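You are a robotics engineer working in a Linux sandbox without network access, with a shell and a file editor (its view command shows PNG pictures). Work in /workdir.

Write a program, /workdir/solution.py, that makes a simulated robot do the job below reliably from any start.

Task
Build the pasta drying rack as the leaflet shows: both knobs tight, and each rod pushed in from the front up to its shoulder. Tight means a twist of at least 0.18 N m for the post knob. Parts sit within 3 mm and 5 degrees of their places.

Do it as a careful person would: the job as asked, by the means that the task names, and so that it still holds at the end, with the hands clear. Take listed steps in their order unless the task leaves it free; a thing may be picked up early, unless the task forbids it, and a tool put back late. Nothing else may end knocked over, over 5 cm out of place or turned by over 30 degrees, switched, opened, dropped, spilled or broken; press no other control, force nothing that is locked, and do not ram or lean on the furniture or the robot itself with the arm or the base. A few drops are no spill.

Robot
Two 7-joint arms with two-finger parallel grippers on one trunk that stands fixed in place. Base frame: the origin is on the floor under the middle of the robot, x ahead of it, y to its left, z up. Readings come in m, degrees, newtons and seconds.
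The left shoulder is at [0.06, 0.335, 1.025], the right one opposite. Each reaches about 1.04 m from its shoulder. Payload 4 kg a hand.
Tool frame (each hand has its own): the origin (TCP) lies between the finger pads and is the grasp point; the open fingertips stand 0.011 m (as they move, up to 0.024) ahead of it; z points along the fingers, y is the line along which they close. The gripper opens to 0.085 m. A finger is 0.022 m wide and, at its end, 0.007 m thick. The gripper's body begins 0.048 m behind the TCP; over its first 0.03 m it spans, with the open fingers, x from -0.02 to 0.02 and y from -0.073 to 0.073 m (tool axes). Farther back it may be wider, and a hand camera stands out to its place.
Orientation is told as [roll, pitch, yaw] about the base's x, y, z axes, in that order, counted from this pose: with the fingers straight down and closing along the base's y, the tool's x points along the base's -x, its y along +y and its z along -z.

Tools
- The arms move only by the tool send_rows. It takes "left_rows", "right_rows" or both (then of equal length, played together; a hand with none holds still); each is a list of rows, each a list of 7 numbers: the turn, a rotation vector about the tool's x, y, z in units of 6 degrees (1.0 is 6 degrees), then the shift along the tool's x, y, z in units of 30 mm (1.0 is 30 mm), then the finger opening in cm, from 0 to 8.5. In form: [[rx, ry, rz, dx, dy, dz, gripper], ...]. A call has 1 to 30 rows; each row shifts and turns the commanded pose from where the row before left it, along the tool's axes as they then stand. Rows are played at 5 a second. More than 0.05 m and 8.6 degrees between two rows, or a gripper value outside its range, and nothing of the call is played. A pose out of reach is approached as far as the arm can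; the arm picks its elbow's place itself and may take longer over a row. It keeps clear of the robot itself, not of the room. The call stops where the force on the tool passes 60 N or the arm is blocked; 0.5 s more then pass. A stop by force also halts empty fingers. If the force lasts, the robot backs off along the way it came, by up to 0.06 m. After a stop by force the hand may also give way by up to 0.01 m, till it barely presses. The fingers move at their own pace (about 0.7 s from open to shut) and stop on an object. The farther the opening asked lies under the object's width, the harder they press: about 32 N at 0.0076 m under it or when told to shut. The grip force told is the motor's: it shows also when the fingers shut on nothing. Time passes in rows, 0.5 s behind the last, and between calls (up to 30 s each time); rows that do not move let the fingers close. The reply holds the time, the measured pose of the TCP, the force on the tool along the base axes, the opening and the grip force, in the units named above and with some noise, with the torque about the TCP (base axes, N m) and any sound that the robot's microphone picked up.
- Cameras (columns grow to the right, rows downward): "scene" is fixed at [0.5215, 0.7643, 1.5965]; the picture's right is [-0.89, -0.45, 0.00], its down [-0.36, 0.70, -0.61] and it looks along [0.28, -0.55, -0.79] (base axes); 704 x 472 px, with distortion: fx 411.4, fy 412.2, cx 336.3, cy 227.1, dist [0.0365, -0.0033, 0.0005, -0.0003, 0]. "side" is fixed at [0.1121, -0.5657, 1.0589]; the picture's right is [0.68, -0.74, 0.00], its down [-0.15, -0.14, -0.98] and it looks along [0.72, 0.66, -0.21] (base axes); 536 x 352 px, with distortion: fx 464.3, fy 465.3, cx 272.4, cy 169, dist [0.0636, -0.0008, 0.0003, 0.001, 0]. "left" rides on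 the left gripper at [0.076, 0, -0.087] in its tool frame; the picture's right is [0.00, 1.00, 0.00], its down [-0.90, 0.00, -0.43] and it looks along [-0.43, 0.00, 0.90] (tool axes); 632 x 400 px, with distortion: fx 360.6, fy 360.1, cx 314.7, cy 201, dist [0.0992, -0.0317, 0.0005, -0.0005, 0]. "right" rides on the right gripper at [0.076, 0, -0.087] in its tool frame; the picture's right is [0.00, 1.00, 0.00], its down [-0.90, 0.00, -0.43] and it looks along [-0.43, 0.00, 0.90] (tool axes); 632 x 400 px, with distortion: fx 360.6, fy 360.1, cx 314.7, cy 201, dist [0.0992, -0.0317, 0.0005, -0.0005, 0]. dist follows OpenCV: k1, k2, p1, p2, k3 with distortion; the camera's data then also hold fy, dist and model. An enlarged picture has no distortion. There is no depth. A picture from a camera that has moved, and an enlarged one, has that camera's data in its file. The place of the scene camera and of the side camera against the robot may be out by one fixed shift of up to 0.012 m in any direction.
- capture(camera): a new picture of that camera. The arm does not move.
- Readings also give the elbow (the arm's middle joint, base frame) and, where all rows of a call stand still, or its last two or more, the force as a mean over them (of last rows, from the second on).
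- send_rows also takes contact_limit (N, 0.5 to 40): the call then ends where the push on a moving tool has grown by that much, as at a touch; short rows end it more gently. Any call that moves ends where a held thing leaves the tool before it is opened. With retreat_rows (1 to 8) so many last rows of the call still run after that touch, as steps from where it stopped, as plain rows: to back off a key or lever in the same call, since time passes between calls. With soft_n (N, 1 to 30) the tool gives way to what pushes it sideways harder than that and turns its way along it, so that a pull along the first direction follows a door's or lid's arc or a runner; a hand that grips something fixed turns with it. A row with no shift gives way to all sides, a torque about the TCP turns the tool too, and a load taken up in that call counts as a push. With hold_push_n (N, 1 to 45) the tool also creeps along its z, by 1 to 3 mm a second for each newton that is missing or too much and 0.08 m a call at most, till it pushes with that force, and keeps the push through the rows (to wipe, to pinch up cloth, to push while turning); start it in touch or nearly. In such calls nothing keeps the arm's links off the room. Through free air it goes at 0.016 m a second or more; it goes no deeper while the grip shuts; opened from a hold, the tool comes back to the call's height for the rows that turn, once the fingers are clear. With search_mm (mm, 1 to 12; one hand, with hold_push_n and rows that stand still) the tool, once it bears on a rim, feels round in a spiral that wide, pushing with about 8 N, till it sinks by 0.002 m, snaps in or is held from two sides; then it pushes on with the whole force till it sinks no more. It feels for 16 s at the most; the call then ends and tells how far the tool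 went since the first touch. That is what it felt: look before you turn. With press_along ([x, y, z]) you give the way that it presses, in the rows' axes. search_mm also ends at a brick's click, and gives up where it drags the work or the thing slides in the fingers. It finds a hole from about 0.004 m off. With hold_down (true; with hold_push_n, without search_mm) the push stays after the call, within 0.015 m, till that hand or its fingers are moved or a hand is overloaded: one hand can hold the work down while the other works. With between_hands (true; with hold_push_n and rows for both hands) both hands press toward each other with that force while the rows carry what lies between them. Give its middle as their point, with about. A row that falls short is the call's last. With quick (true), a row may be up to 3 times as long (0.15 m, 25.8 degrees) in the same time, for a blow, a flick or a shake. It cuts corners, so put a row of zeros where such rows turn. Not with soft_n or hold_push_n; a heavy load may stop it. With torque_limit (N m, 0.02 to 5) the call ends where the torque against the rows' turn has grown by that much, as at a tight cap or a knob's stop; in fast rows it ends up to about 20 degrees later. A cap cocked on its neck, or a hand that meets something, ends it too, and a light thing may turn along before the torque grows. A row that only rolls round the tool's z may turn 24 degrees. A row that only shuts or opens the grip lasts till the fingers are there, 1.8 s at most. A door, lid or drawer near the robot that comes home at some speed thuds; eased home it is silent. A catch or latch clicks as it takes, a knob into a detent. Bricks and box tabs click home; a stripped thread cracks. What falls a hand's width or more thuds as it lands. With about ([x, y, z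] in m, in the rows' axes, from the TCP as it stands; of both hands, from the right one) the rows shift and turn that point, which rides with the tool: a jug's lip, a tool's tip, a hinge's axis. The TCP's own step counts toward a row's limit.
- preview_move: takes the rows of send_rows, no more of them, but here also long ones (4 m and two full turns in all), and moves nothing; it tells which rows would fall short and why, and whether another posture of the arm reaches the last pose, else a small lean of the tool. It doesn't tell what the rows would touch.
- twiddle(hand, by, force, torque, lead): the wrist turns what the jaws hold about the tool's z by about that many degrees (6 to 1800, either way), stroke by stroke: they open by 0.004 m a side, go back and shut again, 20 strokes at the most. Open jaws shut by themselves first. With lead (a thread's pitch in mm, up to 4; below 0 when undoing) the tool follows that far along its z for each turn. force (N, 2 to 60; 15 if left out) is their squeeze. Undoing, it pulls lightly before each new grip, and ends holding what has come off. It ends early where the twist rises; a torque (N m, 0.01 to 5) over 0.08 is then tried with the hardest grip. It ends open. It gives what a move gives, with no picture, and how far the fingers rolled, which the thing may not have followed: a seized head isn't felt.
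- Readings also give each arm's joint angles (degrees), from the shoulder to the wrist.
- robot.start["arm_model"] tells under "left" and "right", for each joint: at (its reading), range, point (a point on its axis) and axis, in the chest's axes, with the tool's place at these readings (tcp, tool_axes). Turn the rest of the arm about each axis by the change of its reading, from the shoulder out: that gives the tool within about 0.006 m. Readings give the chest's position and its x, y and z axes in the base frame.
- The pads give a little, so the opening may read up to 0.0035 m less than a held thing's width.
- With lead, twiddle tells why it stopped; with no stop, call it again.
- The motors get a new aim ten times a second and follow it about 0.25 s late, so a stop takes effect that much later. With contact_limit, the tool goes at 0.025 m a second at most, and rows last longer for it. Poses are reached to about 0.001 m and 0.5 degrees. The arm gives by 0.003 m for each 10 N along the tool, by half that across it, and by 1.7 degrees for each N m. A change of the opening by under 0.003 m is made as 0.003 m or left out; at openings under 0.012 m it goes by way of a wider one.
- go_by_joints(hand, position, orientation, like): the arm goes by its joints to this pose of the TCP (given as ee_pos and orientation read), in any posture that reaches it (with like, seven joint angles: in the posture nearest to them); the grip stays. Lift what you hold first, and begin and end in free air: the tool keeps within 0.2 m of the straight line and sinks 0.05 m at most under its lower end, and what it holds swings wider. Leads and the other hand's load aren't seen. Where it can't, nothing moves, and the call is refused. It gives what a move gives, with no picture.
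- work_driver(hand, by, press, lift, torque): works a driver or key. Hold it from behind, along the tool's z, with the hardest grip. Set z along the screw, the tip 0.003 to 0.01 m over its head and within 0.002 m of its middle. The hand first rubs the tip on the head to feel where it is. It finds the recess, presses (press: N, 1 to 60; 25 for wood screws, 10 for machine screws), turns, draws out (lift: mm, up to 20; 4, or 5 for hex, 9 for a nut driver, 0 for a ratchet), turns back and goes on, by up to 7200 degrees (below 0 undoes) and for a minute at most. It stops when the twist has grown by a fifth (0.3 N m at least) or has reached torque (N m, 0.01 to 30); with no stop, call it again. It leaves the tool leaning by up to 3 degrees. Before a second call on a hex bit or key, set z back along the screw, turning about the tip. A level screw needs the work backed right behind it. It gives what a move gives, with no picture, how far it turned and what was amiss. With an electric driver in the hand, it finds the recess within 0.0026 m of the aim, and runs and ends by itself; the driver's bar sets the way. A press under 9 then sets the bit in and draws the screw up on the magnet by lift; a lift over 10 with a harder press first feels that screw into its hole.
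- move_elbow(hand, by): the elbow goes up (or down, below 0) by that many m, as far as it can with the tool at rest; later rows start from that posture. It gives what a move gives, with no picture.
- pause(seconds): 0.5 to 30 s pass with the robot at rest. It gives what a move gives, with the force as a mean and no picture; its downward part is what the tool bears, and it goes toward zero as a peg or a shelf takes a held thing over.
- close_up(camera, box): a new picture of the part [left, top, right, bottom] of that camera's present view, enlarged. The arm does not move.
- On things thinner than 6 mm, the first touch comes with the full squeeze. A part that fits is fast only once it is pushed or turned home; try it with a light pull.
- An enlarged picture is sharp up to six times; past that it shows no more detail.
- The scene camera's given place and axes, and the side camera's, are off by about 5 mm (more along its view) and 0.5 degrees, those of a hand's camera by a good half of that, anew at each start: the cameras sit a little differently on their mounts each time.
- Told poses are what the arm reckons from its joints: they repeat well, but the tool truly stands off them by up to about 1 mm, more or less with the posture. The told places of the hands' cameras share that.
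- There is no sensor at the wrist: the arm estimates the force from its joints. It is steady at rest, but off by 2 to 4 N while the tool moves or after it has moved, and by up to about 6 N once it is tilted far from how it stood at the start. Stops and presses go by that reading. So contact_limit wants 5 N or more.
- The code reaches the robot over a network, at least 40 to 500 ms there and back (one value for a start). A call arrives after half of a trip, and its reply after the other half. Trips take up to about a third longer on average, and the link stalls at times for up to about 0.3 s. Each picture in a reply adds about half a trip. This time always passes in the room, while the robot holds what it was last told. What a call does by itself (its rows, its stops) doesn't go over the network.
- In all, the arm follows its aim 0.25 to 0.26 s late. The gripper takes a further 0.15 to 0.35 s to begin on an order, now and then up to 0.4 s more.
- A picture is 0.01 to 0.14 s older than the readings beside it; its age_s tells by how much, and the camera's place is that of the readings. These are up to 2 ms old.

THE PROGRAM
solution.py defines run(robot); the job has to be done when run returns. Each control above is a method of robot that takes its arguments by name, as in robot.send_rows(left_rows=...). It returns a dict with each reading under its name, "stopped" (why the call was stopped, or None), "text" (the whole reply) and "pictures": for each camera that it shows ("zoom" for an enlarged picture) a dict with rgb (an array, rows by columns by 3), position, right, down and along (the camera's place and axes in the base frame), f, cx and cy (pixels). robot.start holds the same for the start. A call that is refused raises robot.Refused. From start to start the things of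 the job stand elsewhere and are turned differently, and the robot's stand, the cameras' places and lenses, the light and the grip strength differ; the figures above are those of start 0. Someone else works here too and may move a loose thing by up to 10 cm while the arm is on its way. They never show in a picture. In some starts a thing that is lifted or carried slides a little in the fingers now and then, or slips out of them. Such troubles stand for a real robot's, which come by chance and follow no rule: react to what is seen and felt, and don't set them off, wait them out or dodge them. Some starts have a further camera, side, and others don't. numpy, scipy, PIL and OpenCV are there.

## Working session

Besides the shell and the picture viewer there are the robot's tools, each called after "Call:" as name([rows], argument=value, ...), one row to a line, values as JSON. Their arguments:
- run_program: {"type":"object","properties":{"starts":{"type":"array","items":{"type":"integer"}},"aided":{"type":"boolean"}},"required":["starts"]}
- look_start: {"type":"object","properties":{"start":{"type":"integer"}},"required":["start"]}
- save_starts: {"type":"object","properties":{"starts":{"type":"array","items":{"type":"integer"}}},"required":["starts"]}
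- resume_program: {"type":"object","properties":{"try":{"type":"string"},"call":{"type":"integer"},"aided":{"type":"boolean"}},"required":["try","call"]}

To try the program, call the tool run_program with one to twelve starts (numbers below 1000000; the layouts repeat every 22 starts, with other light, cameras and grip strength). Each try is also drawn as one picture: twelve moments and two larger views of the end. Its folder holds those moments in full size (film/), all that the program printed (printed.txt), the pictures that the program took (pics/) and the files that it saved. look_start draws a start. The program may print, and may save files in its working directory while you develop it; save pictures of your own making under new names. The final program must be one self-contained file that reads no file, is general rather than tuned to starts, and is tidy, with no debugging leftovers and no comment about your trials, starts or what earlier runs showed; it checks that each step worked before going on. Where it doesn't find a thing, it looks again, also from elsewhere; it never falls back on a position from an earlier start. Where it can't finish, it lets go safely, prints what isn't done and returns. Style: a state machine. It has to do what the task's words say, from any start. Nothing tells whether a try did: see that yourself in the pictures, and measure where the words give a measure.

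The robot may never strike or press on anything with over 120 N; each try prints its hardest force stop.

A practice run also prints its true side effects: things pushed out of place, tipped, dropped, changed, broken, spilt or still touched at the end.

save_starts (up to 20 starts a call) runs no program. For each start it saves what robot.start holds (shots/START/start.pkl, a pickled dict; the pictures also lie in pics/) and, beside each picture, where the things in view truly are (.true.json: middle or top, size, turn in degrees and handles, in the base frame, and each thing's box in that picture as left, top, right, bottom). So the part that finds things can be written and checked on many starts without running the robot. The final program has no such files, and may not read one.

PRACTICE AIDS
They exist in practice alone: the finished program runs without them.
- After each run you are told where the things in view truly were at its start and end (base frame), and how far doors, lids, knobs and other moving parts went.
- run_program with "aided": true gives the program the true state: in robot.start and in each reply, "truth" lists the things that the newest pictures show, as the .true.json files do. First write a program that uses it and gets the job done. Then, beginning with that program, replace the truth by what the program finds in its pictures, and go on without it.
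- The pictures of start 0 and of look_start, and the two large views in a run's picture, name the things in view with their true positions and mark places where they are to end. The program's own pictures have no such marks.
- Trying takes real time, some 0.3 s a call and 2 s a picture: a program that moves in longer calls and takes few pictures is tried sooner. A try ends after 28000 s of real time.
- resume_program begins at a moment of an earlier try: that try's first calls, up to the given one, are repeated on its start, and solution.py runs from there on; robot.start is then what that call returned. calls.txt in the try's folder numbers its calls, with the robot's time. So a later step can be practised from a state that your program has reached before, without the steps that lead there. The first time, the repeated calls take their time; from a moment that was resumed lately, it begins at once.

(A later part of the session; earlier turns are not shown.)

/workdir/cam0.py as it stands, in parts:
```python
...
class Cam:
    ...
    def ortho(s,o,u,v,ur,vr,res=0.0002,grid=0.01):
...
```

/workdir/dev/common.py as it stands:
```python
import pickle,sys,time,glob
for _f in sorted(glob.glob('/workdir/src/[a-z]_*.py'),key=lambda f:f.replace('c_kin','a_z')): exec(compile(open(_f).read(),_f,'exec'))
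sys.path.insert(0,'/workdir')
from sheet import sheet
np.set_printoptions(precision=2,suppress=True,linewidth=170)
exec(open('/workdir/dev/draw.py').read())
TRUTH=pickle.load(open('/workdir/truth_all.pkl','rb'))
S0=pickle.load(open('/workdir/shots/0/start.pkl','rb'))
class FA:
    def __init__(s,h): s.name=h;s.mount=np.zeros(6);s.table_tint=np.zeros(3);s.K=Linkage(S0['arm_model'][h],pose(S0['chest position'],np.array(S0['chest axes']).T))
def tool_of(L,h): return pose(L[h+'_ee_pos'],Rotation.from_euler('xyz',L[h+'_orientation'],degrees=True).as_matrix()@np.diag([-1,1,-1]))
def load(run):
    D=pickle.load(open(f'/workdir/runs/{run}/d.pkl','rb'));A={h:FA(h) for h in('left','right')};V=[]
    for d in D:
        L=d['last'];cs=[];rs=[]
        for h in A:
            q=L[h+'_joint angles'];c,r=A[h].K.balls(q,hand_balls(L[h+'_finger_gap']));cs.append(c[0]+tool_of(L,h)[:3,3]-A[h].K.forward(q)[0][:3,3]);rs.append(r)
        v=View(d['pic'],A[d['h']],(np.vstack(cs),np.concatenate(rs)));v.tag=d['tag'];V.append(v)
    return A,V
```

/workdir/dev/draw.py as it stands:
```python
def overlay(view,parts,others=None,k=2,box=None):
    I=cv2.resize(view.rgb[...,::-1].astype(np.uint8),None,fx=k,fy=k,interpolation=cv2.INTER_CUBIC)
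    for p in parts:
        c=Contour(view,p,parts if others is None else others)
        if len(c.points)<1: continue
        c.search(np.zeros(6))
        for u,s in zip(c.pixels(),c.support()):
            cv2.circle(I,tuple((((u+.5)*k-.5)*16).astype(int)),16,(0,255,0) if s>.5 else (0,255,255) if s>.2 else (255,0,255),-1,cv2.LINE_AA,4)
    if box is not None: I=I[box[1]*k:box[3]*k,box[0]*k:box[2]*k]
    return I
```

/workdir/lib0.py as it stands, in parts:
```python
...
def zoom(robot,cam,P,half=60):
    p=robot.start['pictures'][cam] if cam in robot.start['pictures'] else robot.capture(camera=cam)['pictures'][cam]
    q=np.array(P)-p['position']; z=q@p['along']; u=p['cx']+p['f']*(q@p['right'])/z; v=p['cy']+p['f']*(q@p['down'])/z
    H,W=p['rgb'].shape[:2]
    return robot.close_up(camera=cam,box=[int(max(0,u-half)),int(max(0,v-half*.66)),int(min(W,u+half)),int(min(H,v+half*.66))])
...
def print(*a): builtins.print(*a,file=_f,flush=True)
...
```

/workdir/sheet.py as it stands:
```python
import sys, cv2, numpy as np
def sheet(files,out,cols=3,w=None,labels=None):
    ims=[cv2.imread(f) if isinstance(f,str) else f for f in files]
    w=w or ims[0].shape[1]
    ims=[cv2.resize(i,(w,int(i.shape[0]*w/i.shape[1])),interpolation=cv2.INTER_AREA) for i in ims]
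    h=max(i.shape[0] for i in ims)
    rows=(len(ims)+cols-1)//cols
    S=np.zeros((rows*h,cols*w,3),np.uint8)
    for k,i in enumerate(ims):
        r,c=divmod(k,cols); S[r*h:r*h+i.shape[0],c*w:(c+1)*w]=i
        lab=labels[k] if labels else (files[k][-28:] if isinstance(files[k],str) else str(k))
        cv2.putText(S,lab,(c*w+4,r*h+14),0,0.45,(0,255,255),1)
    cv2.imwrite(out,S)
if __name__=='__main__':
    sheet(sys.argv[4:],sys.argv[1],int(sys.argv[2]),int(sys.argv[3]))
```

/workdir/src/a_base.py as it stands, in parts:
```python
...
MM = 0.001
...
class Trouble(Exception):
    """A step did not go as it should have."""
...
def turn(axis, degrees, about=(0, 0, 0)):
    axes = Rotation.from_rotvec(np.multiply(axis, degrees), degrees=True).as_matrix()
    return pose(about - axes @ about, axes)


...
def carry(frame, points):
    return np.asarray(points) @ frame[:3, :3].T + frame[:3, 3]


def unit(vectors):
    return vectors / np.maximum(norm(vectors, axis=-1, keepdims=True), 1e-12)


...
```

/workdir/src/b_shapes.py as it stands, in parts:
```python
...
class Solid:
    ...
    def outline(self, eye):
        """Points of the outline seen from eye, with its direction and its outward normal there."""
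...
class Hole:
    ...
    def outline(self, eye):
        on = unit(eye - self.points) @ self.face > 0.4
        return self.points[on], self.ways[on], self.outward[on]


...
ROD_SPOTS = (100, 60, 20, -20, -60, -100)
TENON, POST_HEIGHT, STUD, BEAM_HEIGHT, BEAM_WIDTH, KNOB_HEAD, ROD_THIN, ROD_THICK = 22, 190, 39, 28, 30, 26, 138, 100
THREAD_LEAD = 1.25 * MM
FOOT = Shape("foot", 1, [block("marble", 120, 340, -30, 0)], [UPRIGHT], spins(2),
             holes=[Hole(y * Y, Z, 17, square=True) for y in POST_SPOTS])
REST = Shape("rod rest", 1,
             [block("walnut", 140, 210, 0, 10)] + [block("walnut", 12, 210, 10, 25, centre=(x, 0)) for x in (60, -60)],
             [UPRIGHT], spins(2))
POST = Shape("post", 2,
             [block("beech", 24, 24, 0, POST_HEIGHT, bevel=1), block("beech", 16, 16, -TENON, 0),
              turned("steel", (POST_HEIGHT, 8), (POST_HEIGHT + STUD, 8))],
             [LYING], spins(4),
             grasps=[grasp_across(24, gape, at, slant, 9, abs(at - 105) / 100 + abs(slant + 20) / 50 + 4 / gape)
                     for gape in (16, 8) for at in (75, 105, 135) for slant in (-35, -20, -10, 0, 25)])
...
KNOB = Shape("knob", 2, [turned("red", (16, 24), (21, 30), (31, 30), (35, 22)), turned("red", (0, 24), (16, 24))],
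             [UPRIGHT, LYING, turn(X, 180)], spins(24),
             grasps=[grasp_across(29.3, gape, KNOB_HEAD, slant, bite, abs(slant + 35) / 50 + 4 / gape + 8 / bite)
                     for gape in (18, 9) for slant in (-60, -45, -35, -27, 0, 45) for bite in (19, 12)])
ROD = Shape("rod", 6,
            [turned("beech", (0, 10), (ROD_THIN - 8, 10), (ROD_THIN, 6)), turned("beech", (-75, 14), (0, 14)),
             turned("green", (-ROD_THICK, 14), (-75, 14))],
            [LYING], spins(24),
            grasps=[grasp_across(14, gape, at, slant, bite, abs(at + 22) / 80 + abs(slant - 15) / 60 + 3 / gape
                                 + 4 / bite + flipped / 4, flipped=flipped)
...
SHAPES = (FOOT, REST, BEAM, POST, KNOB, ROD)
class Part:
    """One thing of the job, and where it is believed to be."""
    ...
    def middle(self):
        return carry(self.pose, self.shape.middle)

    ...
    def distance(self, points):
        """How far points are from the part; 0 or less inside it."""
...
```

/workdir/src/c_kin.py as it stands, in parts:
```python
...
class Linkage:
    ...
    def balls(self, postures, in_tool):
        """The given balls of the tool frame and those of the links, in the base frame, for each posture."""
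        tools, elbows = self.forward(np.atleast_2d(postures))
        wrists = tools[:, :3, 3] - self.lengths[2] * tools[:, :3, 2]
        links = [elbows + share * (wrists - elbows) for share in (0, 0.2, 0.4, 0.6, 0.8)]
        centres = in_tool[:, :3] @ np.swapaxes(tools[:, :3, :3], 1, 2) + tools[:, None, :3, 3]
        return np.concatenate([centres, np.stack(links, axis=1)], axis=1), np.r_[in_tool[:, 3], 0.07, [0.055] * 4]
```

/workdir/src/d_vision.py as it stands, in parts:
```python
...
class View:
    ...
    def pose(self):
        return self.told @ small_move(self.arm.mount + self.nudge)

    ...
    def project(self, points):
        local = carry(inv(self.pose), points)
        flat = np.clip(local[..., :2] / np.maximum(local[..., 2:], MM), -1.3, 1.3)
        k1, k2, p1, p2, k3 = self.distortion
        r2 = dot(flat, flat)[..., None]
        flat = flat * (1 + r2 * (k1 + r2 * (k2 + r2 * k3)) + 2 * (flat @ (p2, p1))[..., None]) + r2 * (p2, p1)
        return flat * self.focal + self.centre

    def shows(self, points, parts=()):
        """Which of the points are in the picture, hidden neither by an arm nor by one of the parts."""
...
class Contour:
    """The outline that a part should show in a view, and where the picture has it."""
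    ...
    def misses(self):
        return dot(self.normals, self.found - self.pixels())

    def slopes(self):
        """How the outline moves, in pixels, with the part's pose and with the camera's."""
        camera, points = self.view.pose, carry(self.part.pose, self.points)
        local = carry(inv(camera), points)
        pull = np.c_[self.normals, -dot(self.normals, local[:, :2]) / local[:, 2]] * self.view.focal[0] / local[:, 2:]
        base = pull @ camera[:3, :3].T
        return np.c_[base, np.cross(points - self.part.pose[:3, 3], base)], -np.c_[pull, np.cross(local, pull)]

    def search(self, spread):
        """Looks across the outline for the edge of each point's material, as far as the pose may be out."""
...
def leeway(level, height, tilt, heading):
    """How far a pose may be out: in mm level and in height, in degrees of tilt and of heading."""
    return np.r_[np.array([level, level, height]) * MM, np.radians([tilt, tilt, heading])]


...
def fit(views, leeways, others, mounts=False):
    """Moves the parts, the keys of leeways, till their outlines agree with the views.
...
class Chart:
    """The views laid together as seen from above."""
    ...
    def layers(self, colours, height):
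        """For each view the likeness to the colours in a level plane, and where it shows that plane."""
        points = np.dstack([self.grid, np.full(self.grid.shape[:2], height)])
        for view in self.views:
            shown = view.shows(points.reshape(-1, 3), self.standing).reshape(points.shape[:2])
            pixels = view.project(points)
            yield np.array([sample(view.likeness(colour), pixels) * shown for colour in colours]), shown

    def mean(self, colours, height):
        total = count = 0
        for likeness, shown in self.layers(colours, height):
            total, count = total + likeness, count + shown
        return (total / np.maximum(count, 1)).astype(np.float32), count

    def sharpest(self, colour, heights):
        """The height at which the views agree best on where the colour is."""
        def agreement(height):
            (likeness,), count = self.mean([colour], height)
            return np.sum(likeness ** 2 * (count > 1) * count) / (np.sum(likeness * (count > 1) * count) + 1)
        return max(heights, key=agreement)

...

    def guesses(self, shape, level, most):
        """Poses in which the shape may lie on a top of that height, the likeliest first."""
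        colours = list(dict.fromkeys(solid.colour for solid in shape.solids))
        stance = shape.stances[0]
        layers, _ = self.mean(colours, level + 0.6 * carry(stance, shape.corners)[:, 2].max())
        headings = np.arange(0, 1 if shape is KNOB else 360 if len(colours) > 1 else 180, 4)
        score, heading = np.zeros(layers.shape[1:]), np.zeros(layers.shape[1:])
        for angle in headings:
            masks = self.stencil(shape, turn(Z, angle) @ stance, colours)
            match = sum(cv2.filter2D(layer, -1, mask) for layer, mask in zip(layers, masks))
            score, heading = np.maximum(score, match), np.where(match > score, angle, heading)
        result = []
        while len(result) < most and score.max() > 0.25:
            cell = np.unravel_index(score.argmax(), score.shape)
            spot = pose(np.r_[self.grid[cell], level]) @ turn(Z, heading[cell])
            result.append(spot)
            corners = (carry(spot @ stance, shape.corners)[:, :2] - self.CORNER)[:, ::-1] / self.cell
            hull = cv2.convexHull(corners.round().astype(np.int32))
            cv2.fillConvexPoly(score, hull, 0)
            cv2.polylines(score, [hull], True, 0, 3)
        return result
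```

View /workdir/v/a.png

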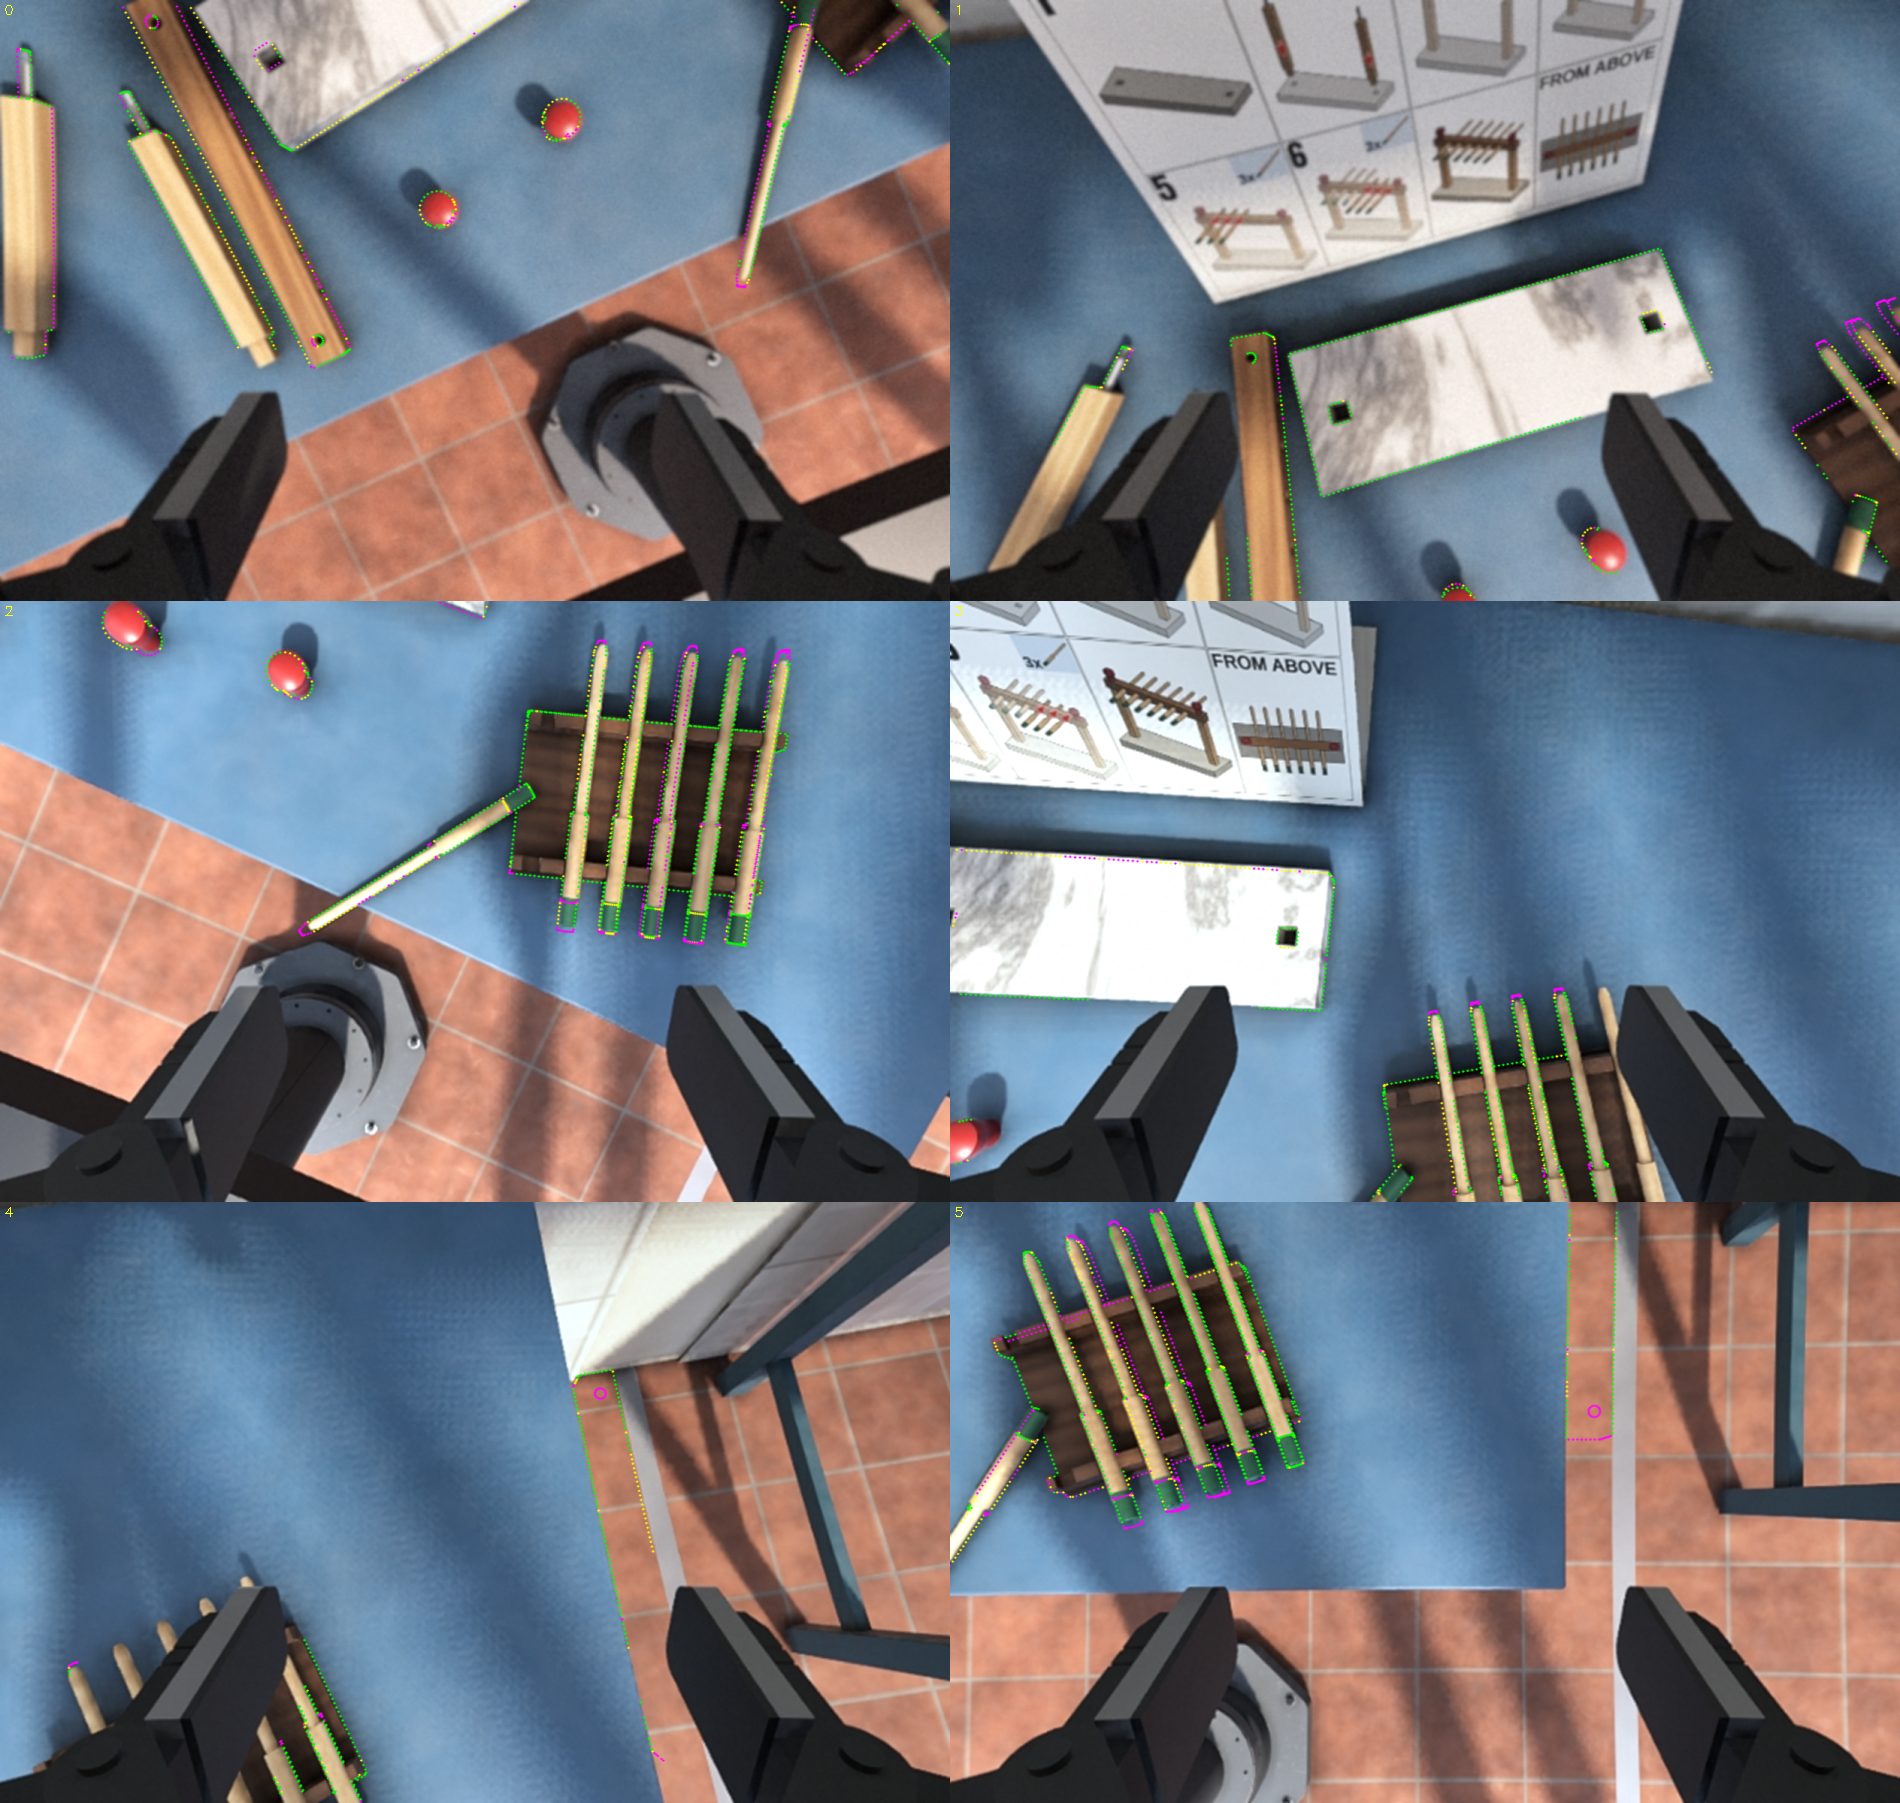

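```bash
cd /workdir && python3 - <<'E'
import re
s=open('src/d_vision.py').read()
s=s.replace('''    def guesses(self, shape, level, most):
        """Poses in which the shape may lie on a top of that height, the likeliest first."""''','''    def guesses(self, shape, level, region, most):
        """Spots in the region where the shape may lie on a top of that height, the likeliest first."""''')
s=s.replace('''        result = []
        while len(result) < most''','''        score, result = score * region, []
        while len(result) < most''')
open('src/d_vision.py','w').write(s)
s=open('src/b_shapes.py').read()
s=s.replace('26, 138, 100','26, 130, 100')
open('src/b_shapes.py','w').write(s)
E
cat > src/e_table.py <<'E'
# ---------------------------------------------------------------- what is on the table

SEEN = 0.55                                     # share of an outline that has to be borne out
LYING_LEEWAY = leeway(4, 1.5, 0.5, 2)
FOUND_LEEWAY = leeway(4, 6, 2, 2)


class Table:
    """The table top, the parts on it, and where other things stand."""

    def __init__(self, height):
        self.height, self.parts = height, []
        self.inside = self.room = None          # charts of the distance to the edge and to other things

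    def every(self, shape, fitted=None):
        return [part for part in self.parts if part.shape is shape and fitted in (None, part.fitted)]

    def find_top(self, views):
        """The table top's rough height, from the wooden parts on it, and its outline."""
        self.height = Chart(views, cell=8 * MM).sharpest("beech", np.arange(0.6, 0.92, 0.01)) - 18 * MM
        chart = Chart(views)
        (blue,), _ = chart.mean(["table"], self.height)
        labels, count = ndimage.label(ndimage.binary_opening(blue > 0.5, iterations=3))
        if not count:
            raise Trouble("the table top is not in view")
        cells = np.argwhere(labels.T == np.bincount(labels[labels > 0]).argmax()).astype(np.int32)
        top = cv2.fillConvexPoly(np.zeros(blue.shape, np.uint8), cv2.convexHull(cells), 1)
        self.inside = (ndimage.distance_transform_edt(top) - ndimage.distance_transform_edt(1 - top)) * chart.cell

    def find_room(self, views):
        """Whatever hides the table top in every view and is no part is taken for a tall thing."""
        chart = Chart(views)
        free = np.any([blue > 0.3 for (blue,), _ in chart.layers(["table"], self.height)], axis=0)
        points = np.dstack([chart.grid, np.full(free.shape, self.height + 10 * MM)])
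        for part in self.parts:
            free |= part.distance(points) < 15 * MM
        free[:np.argwhere(self.inside > 20 * MM)[:, 0].min()] = True
        self.room = ndimage.distance_transform_edt(~ndimage.binary_opening(~free, np.ones((21, 21)))) * chart.cell

    @staticmethod
    def read(chart, points):
        cells = ((points[..., :2] - Chart.CORNER) / Chart.EXTENT * chart.shape).astype(int)
        return chart[tuple(np.moveaxis(np.clip(cells, 0, np.array(chart.shape) - 1), -1, 0))]

    def clearance(self, centres, radii, but=()):
        """For each set of balls, the least gap to the table top, the parts and the tall things."""
        gaps = centres[..., 2] - self.height
        if self.room is not None:
            gaps = np.minimum(gaps, self.read(self.room, centres))
        low, high = centres.reshape(-1, 3).min(axis=0) - 0.1, centres.reshape(-1, 3).max(axis=0) + 0.1
        for part in self.parts:
            corners = carry(part.pose, part.shape.corners)
            if part not in but and np.all(corners.max(axis=0) > low) and np.all(corners.min(axis=0) < high):
                gaps = np.minimum(gaps, part.distance(centres))
        return (gaps - radii).min(axis=-1)

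    def candidates(self, views, shape, level):
        """Parts of that shape that the views bear out, the best first."""
        chart = Chart(views, [part for part in self.parts if part.fitted])
        found = []
        for spot in chart.guesses(shape, level, self.inside > -10 * MM, shape.count + 3):
            frames = [spot @ turn(Z, heading) @ stance for stance in shape.stances
                      for heading in (range(0, 360, 30) if shape is KNOB and abs(stance[2, 2]) < 0.5
                                      else (0, 180) if shape is POST else (0,))]
            for frame in frames:
                part = Part(shape, frame)
                nudges = [view.nudge for view in views]
                found.append((fit(views, {part: FOUND_LEEWAY}, chart.standing)[part], part))
                for view, nudge in zip(views, nudges):
                    view.nudge = nudge
        return [part for support, part in sorted(found, key=lambda pair: -pair[0]) if support > SEEN]

    def missing(self):
        return [shape for shape in SHAPES if len(self.every(shape)) < shape.count]

    def find_missing(self, views, raised=(0,)):
        """Looks for the missing parts on the table top, or that many mm above it."""
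        for shape in self.missing():
            for lift in dict.fromkeys((17,) * (shape is ROD) + raised):
                if shape in self.missing():
                    for part in self.candidates(views, shape, self.height + lift * MM):
                        if shape in self.missing() and not self.taken(part):
                            self.parts.append(part)

    def taken(self, part):
        """Whether a known part is already where this one would be."""
        line = carry(part.pose, part.shape.balls[:, :3])
        for other in self.parts:
            if REST not in (part.shape, other.shape):
                levelled = line + np.clip(other.middle[2] - line[:, 2:], -12 * MM, 12 * MM) * Z
                if np.mean(other.distance(levelled) < 3 * MM) > 0.35:
                    return True
        return False

    def calibrate(self, views):
        """Measures the cameras' mounts and the table top's height on the parts."""
        for _ in range(2):
            fit(views, {part: FOUND_LEEWAY for part in self.parts}, self.parts, mounts=True)
        self.height = carry(self.every(FOOT)[0].pose, FOOT.corners)[:4, 2].mean()
E
cat > dev/t_vis.py <<'E'
exec(open('/workdir/dev/common.py').read())
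import collections
R=collections.defaultdict(list)
NAMES={'foot':'pasta rack foot','post':'rack post','beam':'cross beam','rod':'drying rod','knob':'post knob','rod rest':'rod rest'}
for run in sys.argv[1:]:
    A,V=load(run);t=time.time();SV=[v for v in V if v.tag=='survey'];tr=TRUTH[int(run.split('start')[1])%22]
    T=Table(1);T.find_top(SV);h0=T.height;T.find_missing(SV);t1=time.time()-t;T.find_room(SV);T.calibrate(V)
    sup=fit(V,{p:FOUND_LEEWAY for p in T.parts},T.parts)
    print(run,round(h0,3),round(T.height,4),[s.name for s in T.missing()],f'{t1:.0f} {time.time()-t:.0f}s',[np.r_[a.mount[:3]*1000,np.degrees(a.mount[3:])].round(1) for a in A.values()],np.std([np.r_[v.nudge[:3]*1000,np.degrees(v.nudge[3:])] for v in V],0))
    out=[]
    for p in T.parts:
        e=min(((p.middle-o['centre'])*1000 for o in tr if o['name']==NAMES[p.shape.name]),key=norm);out.append(f'{p.shape.name} {sup[p]:.2f} {e[0]:.1f},{e[1]:.1f},{e[2]:.1f}')
        for v in V:
            c=Contour(v,p,T.parts)
            if len(c.points)<4: continue
            c.search(np.zeros(6));g=c.slopes()[0][:,:3]@p.pose[:3,:3];m=c.misses()/norm(g,axis=1)*1000;n=unit(g)
            for P,nn,mm,q,col in zip(c.points*1000,n,m,c.quality,c.colours):
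                if q<.2: continue
                if p.shape is KNOB: key=round(P[2]/3)*3
                elif col=='hole': key=int(abs(P[2])>130)
                elif p.shape in(FOOT,REST): key=(round(P[2]/10)*10,'xyz'[np.abs(nn).argmax()])
                elif abs(nn[2])>.7: key=('end',round(P[2]))
                else: key=('side',round(np.abs(P[:2]).max()) if p.shape is not ROD else round(norm(P[:2])),int(np.abs(nn[:2]).min()>.4))
                R[p.shape.name,str(col),key].append(mm)
    print('   ',' | '.join(out))
for k in sorted(R,key=str):
    if len(R[k])>25: print(k,len(R[k]),round(np.median(R[k]),2),round(np.std(R[k]),2),end='; ')
E
python3 dev/t_vis.py 019_start{3,5,15,20}
```

```text
019_start3 0.742 0.7405 [] 17 30s [array([ 0.3, -1.6, -4.7, -0.1,  0. , -0.2]), array([-2.5,  1. , -1.3,  0. ,  0.3,  0. ])] [0.59 0.21 0.47 0.05 0.05 0.04]
    foot 0.93 0.4,0.2,0.5 | rod rest 0.67 0.2,-0.1,0.5 | beam 0.73 -0.5,0.5,0.9 | post 0.86 -0.1,0.7,0.8 | post 0.85 -0.7,0.6,0.9 | knob 0.67 -0.5,0.7,-0.1 | knob 0.67 0.3,-0.2,0.0 | rod 0.84 0.2,-0.1,-0.3 | rod 0.83 -0.7,0.0,-0.1 | rod 0.87 -0.5,0.1,-0.1 | rod 0.78 -0.0,-0.2,-0.8 | rod 0.86 -0.3,-0.4,-0.7 | rod 0.73 -0.1,0.4,-0.0
019_start5 0.742 0.7393 [] 14 26s [array([ 0.3, -2.2, -6.1,  0.4, -0.2, -0.1]), array([-0. ,  0.2, -3.3,  0. , -0.3, -0.2])] [0.56 0.26 0.43 0.03 0.07 0.03]
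    foot 0.90 0.1,0.1,-0.7 | rod rest 0.65 0.1,-1.6,-1.1 | beam 0.78 0.6,0.2,-0.8 | post 0.79 0.1,0.9,-1.4 | post 0.80 0.4,0.2,-0.7 | knob 0.60 1.2,-0.7,-1.8 | knob 0.55 0.9,1.0,-1.3 | rod 0.78 -0.7,-2.1,-0.8 | rod 0.86 0.4,-1.3,-0.7 | rod 0.80 -0.3,-2.3,-0.6 | rod 0.79 0.1,-2.1,-0.9 | rod 0.80 0.1,-1.3,-0.6 | rod 0.84 0.2,-1.4,-0.8
019_start15 0.742 0.7406 [] 17 30s [array([-2.8,  0.8,  0.7, -0. ,  0.1,  0. ]), array([-2.4,  0.3, -2.9, -0.2, -0.2, -0.2])] [0.49 0.26 0.38 0.05 0.05 0.03]
    foot 0.96 0.4,0.1,0.6 | rod rest 0.67 0.9,-0.8,-0.7 | beam 0.87 -0.6,-0.5,0.1 | post 0.92 0.1,-0.1,0.5 | post 0.92 -0.1,0.2,0.7 | knob 0.70 -0.3,0.1,-0.3 | knob 0.71 -0.6,-0.2,0.3 | rod 0.89 0.4,-1.0,0.0 | rod 0.86 0.5,-0.8,0.0 | rod 0.85 0.4,-1.7,-0.2 | rod 0.86 0.3,-0.9,0.1 | rod 0.86 0.2,-1.0,-0.0 | rod 0.83 0.3,-0.3,0.2
019_start20 0.752 0.7409 [] 14 27s [array([ 2.2,  2. , -2.1,  0.1, -0.1, -0.2]), array([-1.1, -0. ,  4.3, -0.1,  0.1, -0.3])] [0.59 0.34 0.39 0.05 0.04 0.04]
    foot 0.94 0.9,-0.5,0.9 | rod rest 0.70 0.9,-0.6,1.0 | beam 0.80 1.1,0.6,1.0 | post 0.90 0.2,0.2,1.5 | post 0.88 0.6,0.4,1.0 | knob 0.74 0.9,0.7,-0.6 | knob 0.70 -0.5,1.4,1.0 | rod 0.89 0.9,-0.4,0.7 | rod 0.86 1.1,-0.7,0.7 | rod 0.88 0.7,-0.1,0.6 | rod 0.86 1.2,-1.1,0.6 | rod 0.89 0.7,-0.8,0.6 | rod 0.89 1.4,-0.4,0.7
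('beam', 'hole', 0) 750 -0.24 0.45; ('beam', 'hole', 1) 453 -0.38 0.42; ('beam', 'oak', ('end', -160)) 108 0.3 0.38; ('beam', 'oak', ('end', 160)) 190 0.51 0.4; ('beam', 'oak', ('side', 14, 0)) 178 0.0 0.46; ('beam', 'oak', ('side', 14, 1)) 432 0.29 0.24; ('beam', 'oak', ('side', 15, 0)) 1049 0.15 0.59; ('beam', 'oak', ('side', 15, 1)) 598 0.45 0.32; ('foot', 'hole', 0) 788 -0.12 0.62; ('foot', 'marble', (-10, 'x')) 71 0.31 0.5; ('foot', 'marble', (-10, 'y')) 51 0.29 0.47; ('foot', 'marble', (-20, 'x')) 68 0.27 0.54; ('foot', 'marble', (-20, 'y')) 49 0.26 0.53; ('foot', 'marble', (-30, 'x')) 1892 -0.15 0.32; ('foot', 'marble', (-30, 'y')) 272 -0.07 0.32; ('foot', 'marble', (-30, 'z')) 125 -0.38 0.19; ('foot', 'marble', (0, 'x')) 2097 0.03 0.19; ('foot', 'marble', (0, 'y')) 787 0.14 0.26; ('foot', 'marble', (0, 'z')) 1284 -0.09 0.35; ('knob', 'red', 0) 330 -0.59 1.18; ('knob', 'red', 15) 59 0.08 1.36; ('knob', 'red', 21) 262 -0.49 0.8; ('knob', 'red', 24) 63 -0.23 0.65; ('knob', 'red', 27) 71 0.06 0.51; ('knob', 'red', 3) 48 0.02 1.75; ('knob', 'red', 30) 430 0.02 0.58; ('knob', 'red', 33) 65 -0.3 0.72; ('knob', 'red', 36) 98 -0.29 0.58; ('knob', 'red', 6) 44 -0.04 1.49; ('knob', 'red', 9) 41 0.09 1.51; ('post', 'beech', ('end', -22)) 149 -0.14 0.48; ('post', 'beech', ('end', 0)) 98 0.01 0.45; ('post', 'beech', ('end', 190)) 336 0.2 0.54; ('post', 'beech', ('side', 12, 0)) 2405 0.09 0.47; ('post', 'beech', ('side', 12, 1)) 732 0.12 0.21; ('post', 'beech', ('side', 8, 0)) 199 -0.11 0.73; ('post', 'beech', ('side', 8, 1)) 90 -0.12 0.49; ('post', 'steel', ('end', 229)) 341 -0.45 0.83; ('post', 'steel', ('side', 3, 0)) 45 -0.78 1.29; ('post', 'steel', ('side', 3, 1)) 266 -0.62 1.11; ('post', 'steel', ('side', 4, 0)) 400 -0.52 1.14; ('rod rest', 'walnut', (0, 'x')) 397 -0.45 0.8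; ('rod rest', 'walnut', (0, 'y')) 551 -0.02 0.44; ('rod rest', 'walnut', (0, 'z')) 168 -0.03 0.16; ('rod rest', 'walnut', (10, 'x')) 506 -0.2 1.32; ('rod rest', 'walnut', (10, 'y')) 257 -0.11 1.18; ('rod rest', 'walnut', (10, 'z')) 43 -0.27 1.75; ('rod rest', 'walnut', (20, 'x')) 620 -0.05 0.78; ('rod rest', 'walnut', (20, 'y')) 146 -0.03 0.81; ('rod rest', 'walnut', (20, 'z')) 126 0.06 1.24; ('rod', 'beech', ('end', -75)) 465 0.13 0.74; ('rod', 'beech', ('end', 0)) 204 -0.76 1.62; ('rod', 'beech', ('end', 130)) 1138 0.06 0.36; ('rod', 'beech', ('side', 3, 0)) 284 -0.1 0.46; ('rod', 'beech', ('side', 3, 1)) 184 -0.04 0.35; ('rod', 'beech', ('side', 4, 0)) 131 0.23 0.62; ('rod', 'beech', ('side', 4, 1)) 106 0.2 0.25; ('rod', 'beech', ('side', 5, 0)) 4156 -0.12 0.63; ('rod', 'beech', ('side', 5, 1)) 2778 -0.15 0.64; ('rod', 'beech', ('side', 7, 0)) 2225 0.09 0.8; ('rod', 'beech', ('side', 7, 1)) 1338 0.08 0.69; ('rod', 'green', ('end', -100)) 837 -0.61 0.74; ('rod', 'green', ('end', -75)) 606 -0.42 0.54; ('rod', 'green', ('side', 7, 0)) 705 -0.19 0.74; ('rod', 'green', ('side', 7, 1)) 538 -0.25 0.62; 
```

```bash
cd /workdir && ls runs/018_start8/pics | head -12; cat > dev/t2.py <<'E'
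exec(open('/workdir/dev/common.py').read())
A,V=load('019_start15');SV=[v for v in V if v.tag=='survey']
T=Table(1);T.find_top(SV);T.find_missing(SV);T.find_room(SV);T.calibrate(V)
pickle.dump((T.height,T.inside,T.room),open('v/room15.pkl','wb'))
L=[]
for p in T.every(KNOB):
    for v in V:
        if v.shows(p.middle[None])[0]: L.append((norm(v.pose[:3,3]-p.middle),v,p))
ims=[]
for d,v,p in sorted(L,key=lambda x:x[0])[:6]:
    u=np.clip(v.project(p.middle).astype(int),45,v.size-45);ims.append(overlay(v,[p],k=4,box=(*(u-45),*(u+45))))
ims.append(np.dstack([np.clip(T.room*2000,0,255),(T.inside>0)*100,(T.room==0)*200]).astype(np.uint8)[::-1,::-1].copy())
sheet(ims,'v/a.png',4,340)
E
python3 dev/t2.py
```

```text
398_zoom.json
398_zoom.png
467_side.json
467_side.png
468_zoom.json
468_zoom.png
474_side.json
474_side.png
475_zoom.json
475_zoom.png
481_side.json
481_side.png
```

View /workdir/v/a.png

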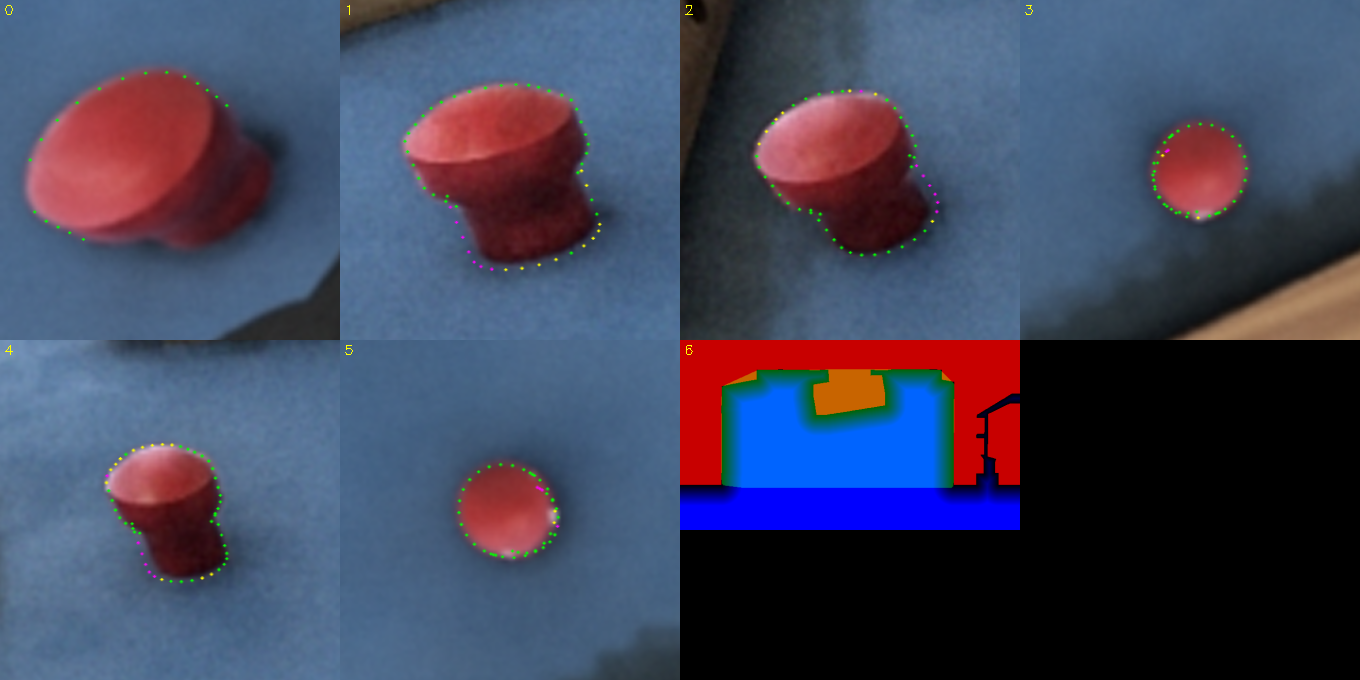

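```bash
cd /workdir && python3 - <<'E'
from cam0 import *
import glob
from sheet import sheet
ims=[]
for f,s in (('runs/018_start8/pics/398_zoom.png',[0.658,-0.15,0.988]),('runs/018_start8/pics/468_zoom.png',[0.658,-0.15,0.988]),(sorted(glob.glob('runs/017_start8/pics/*zoom.png'))[-6],[0.682,0.129,0.988]),(sorted(glob.glob('runs/017_start8/pics/*zoom.png'))[-3],[0.682,0.129,0.988])):
    c=Cam(f);d=np.array(s)-c.p;u=np.cross(d,[0,0,1]);u/=np.linalg.norm(u)
    I=c.ortho(s,u,[0,0,-1],(-.028,.028),(-.048,.012),res=0.00015,grid=0.005);ims.append(np.clip(I*1.5,0,255).astype(np.uint8))
sheet(ims,'v/a.png',4)
E
```

```text
(no output)
```

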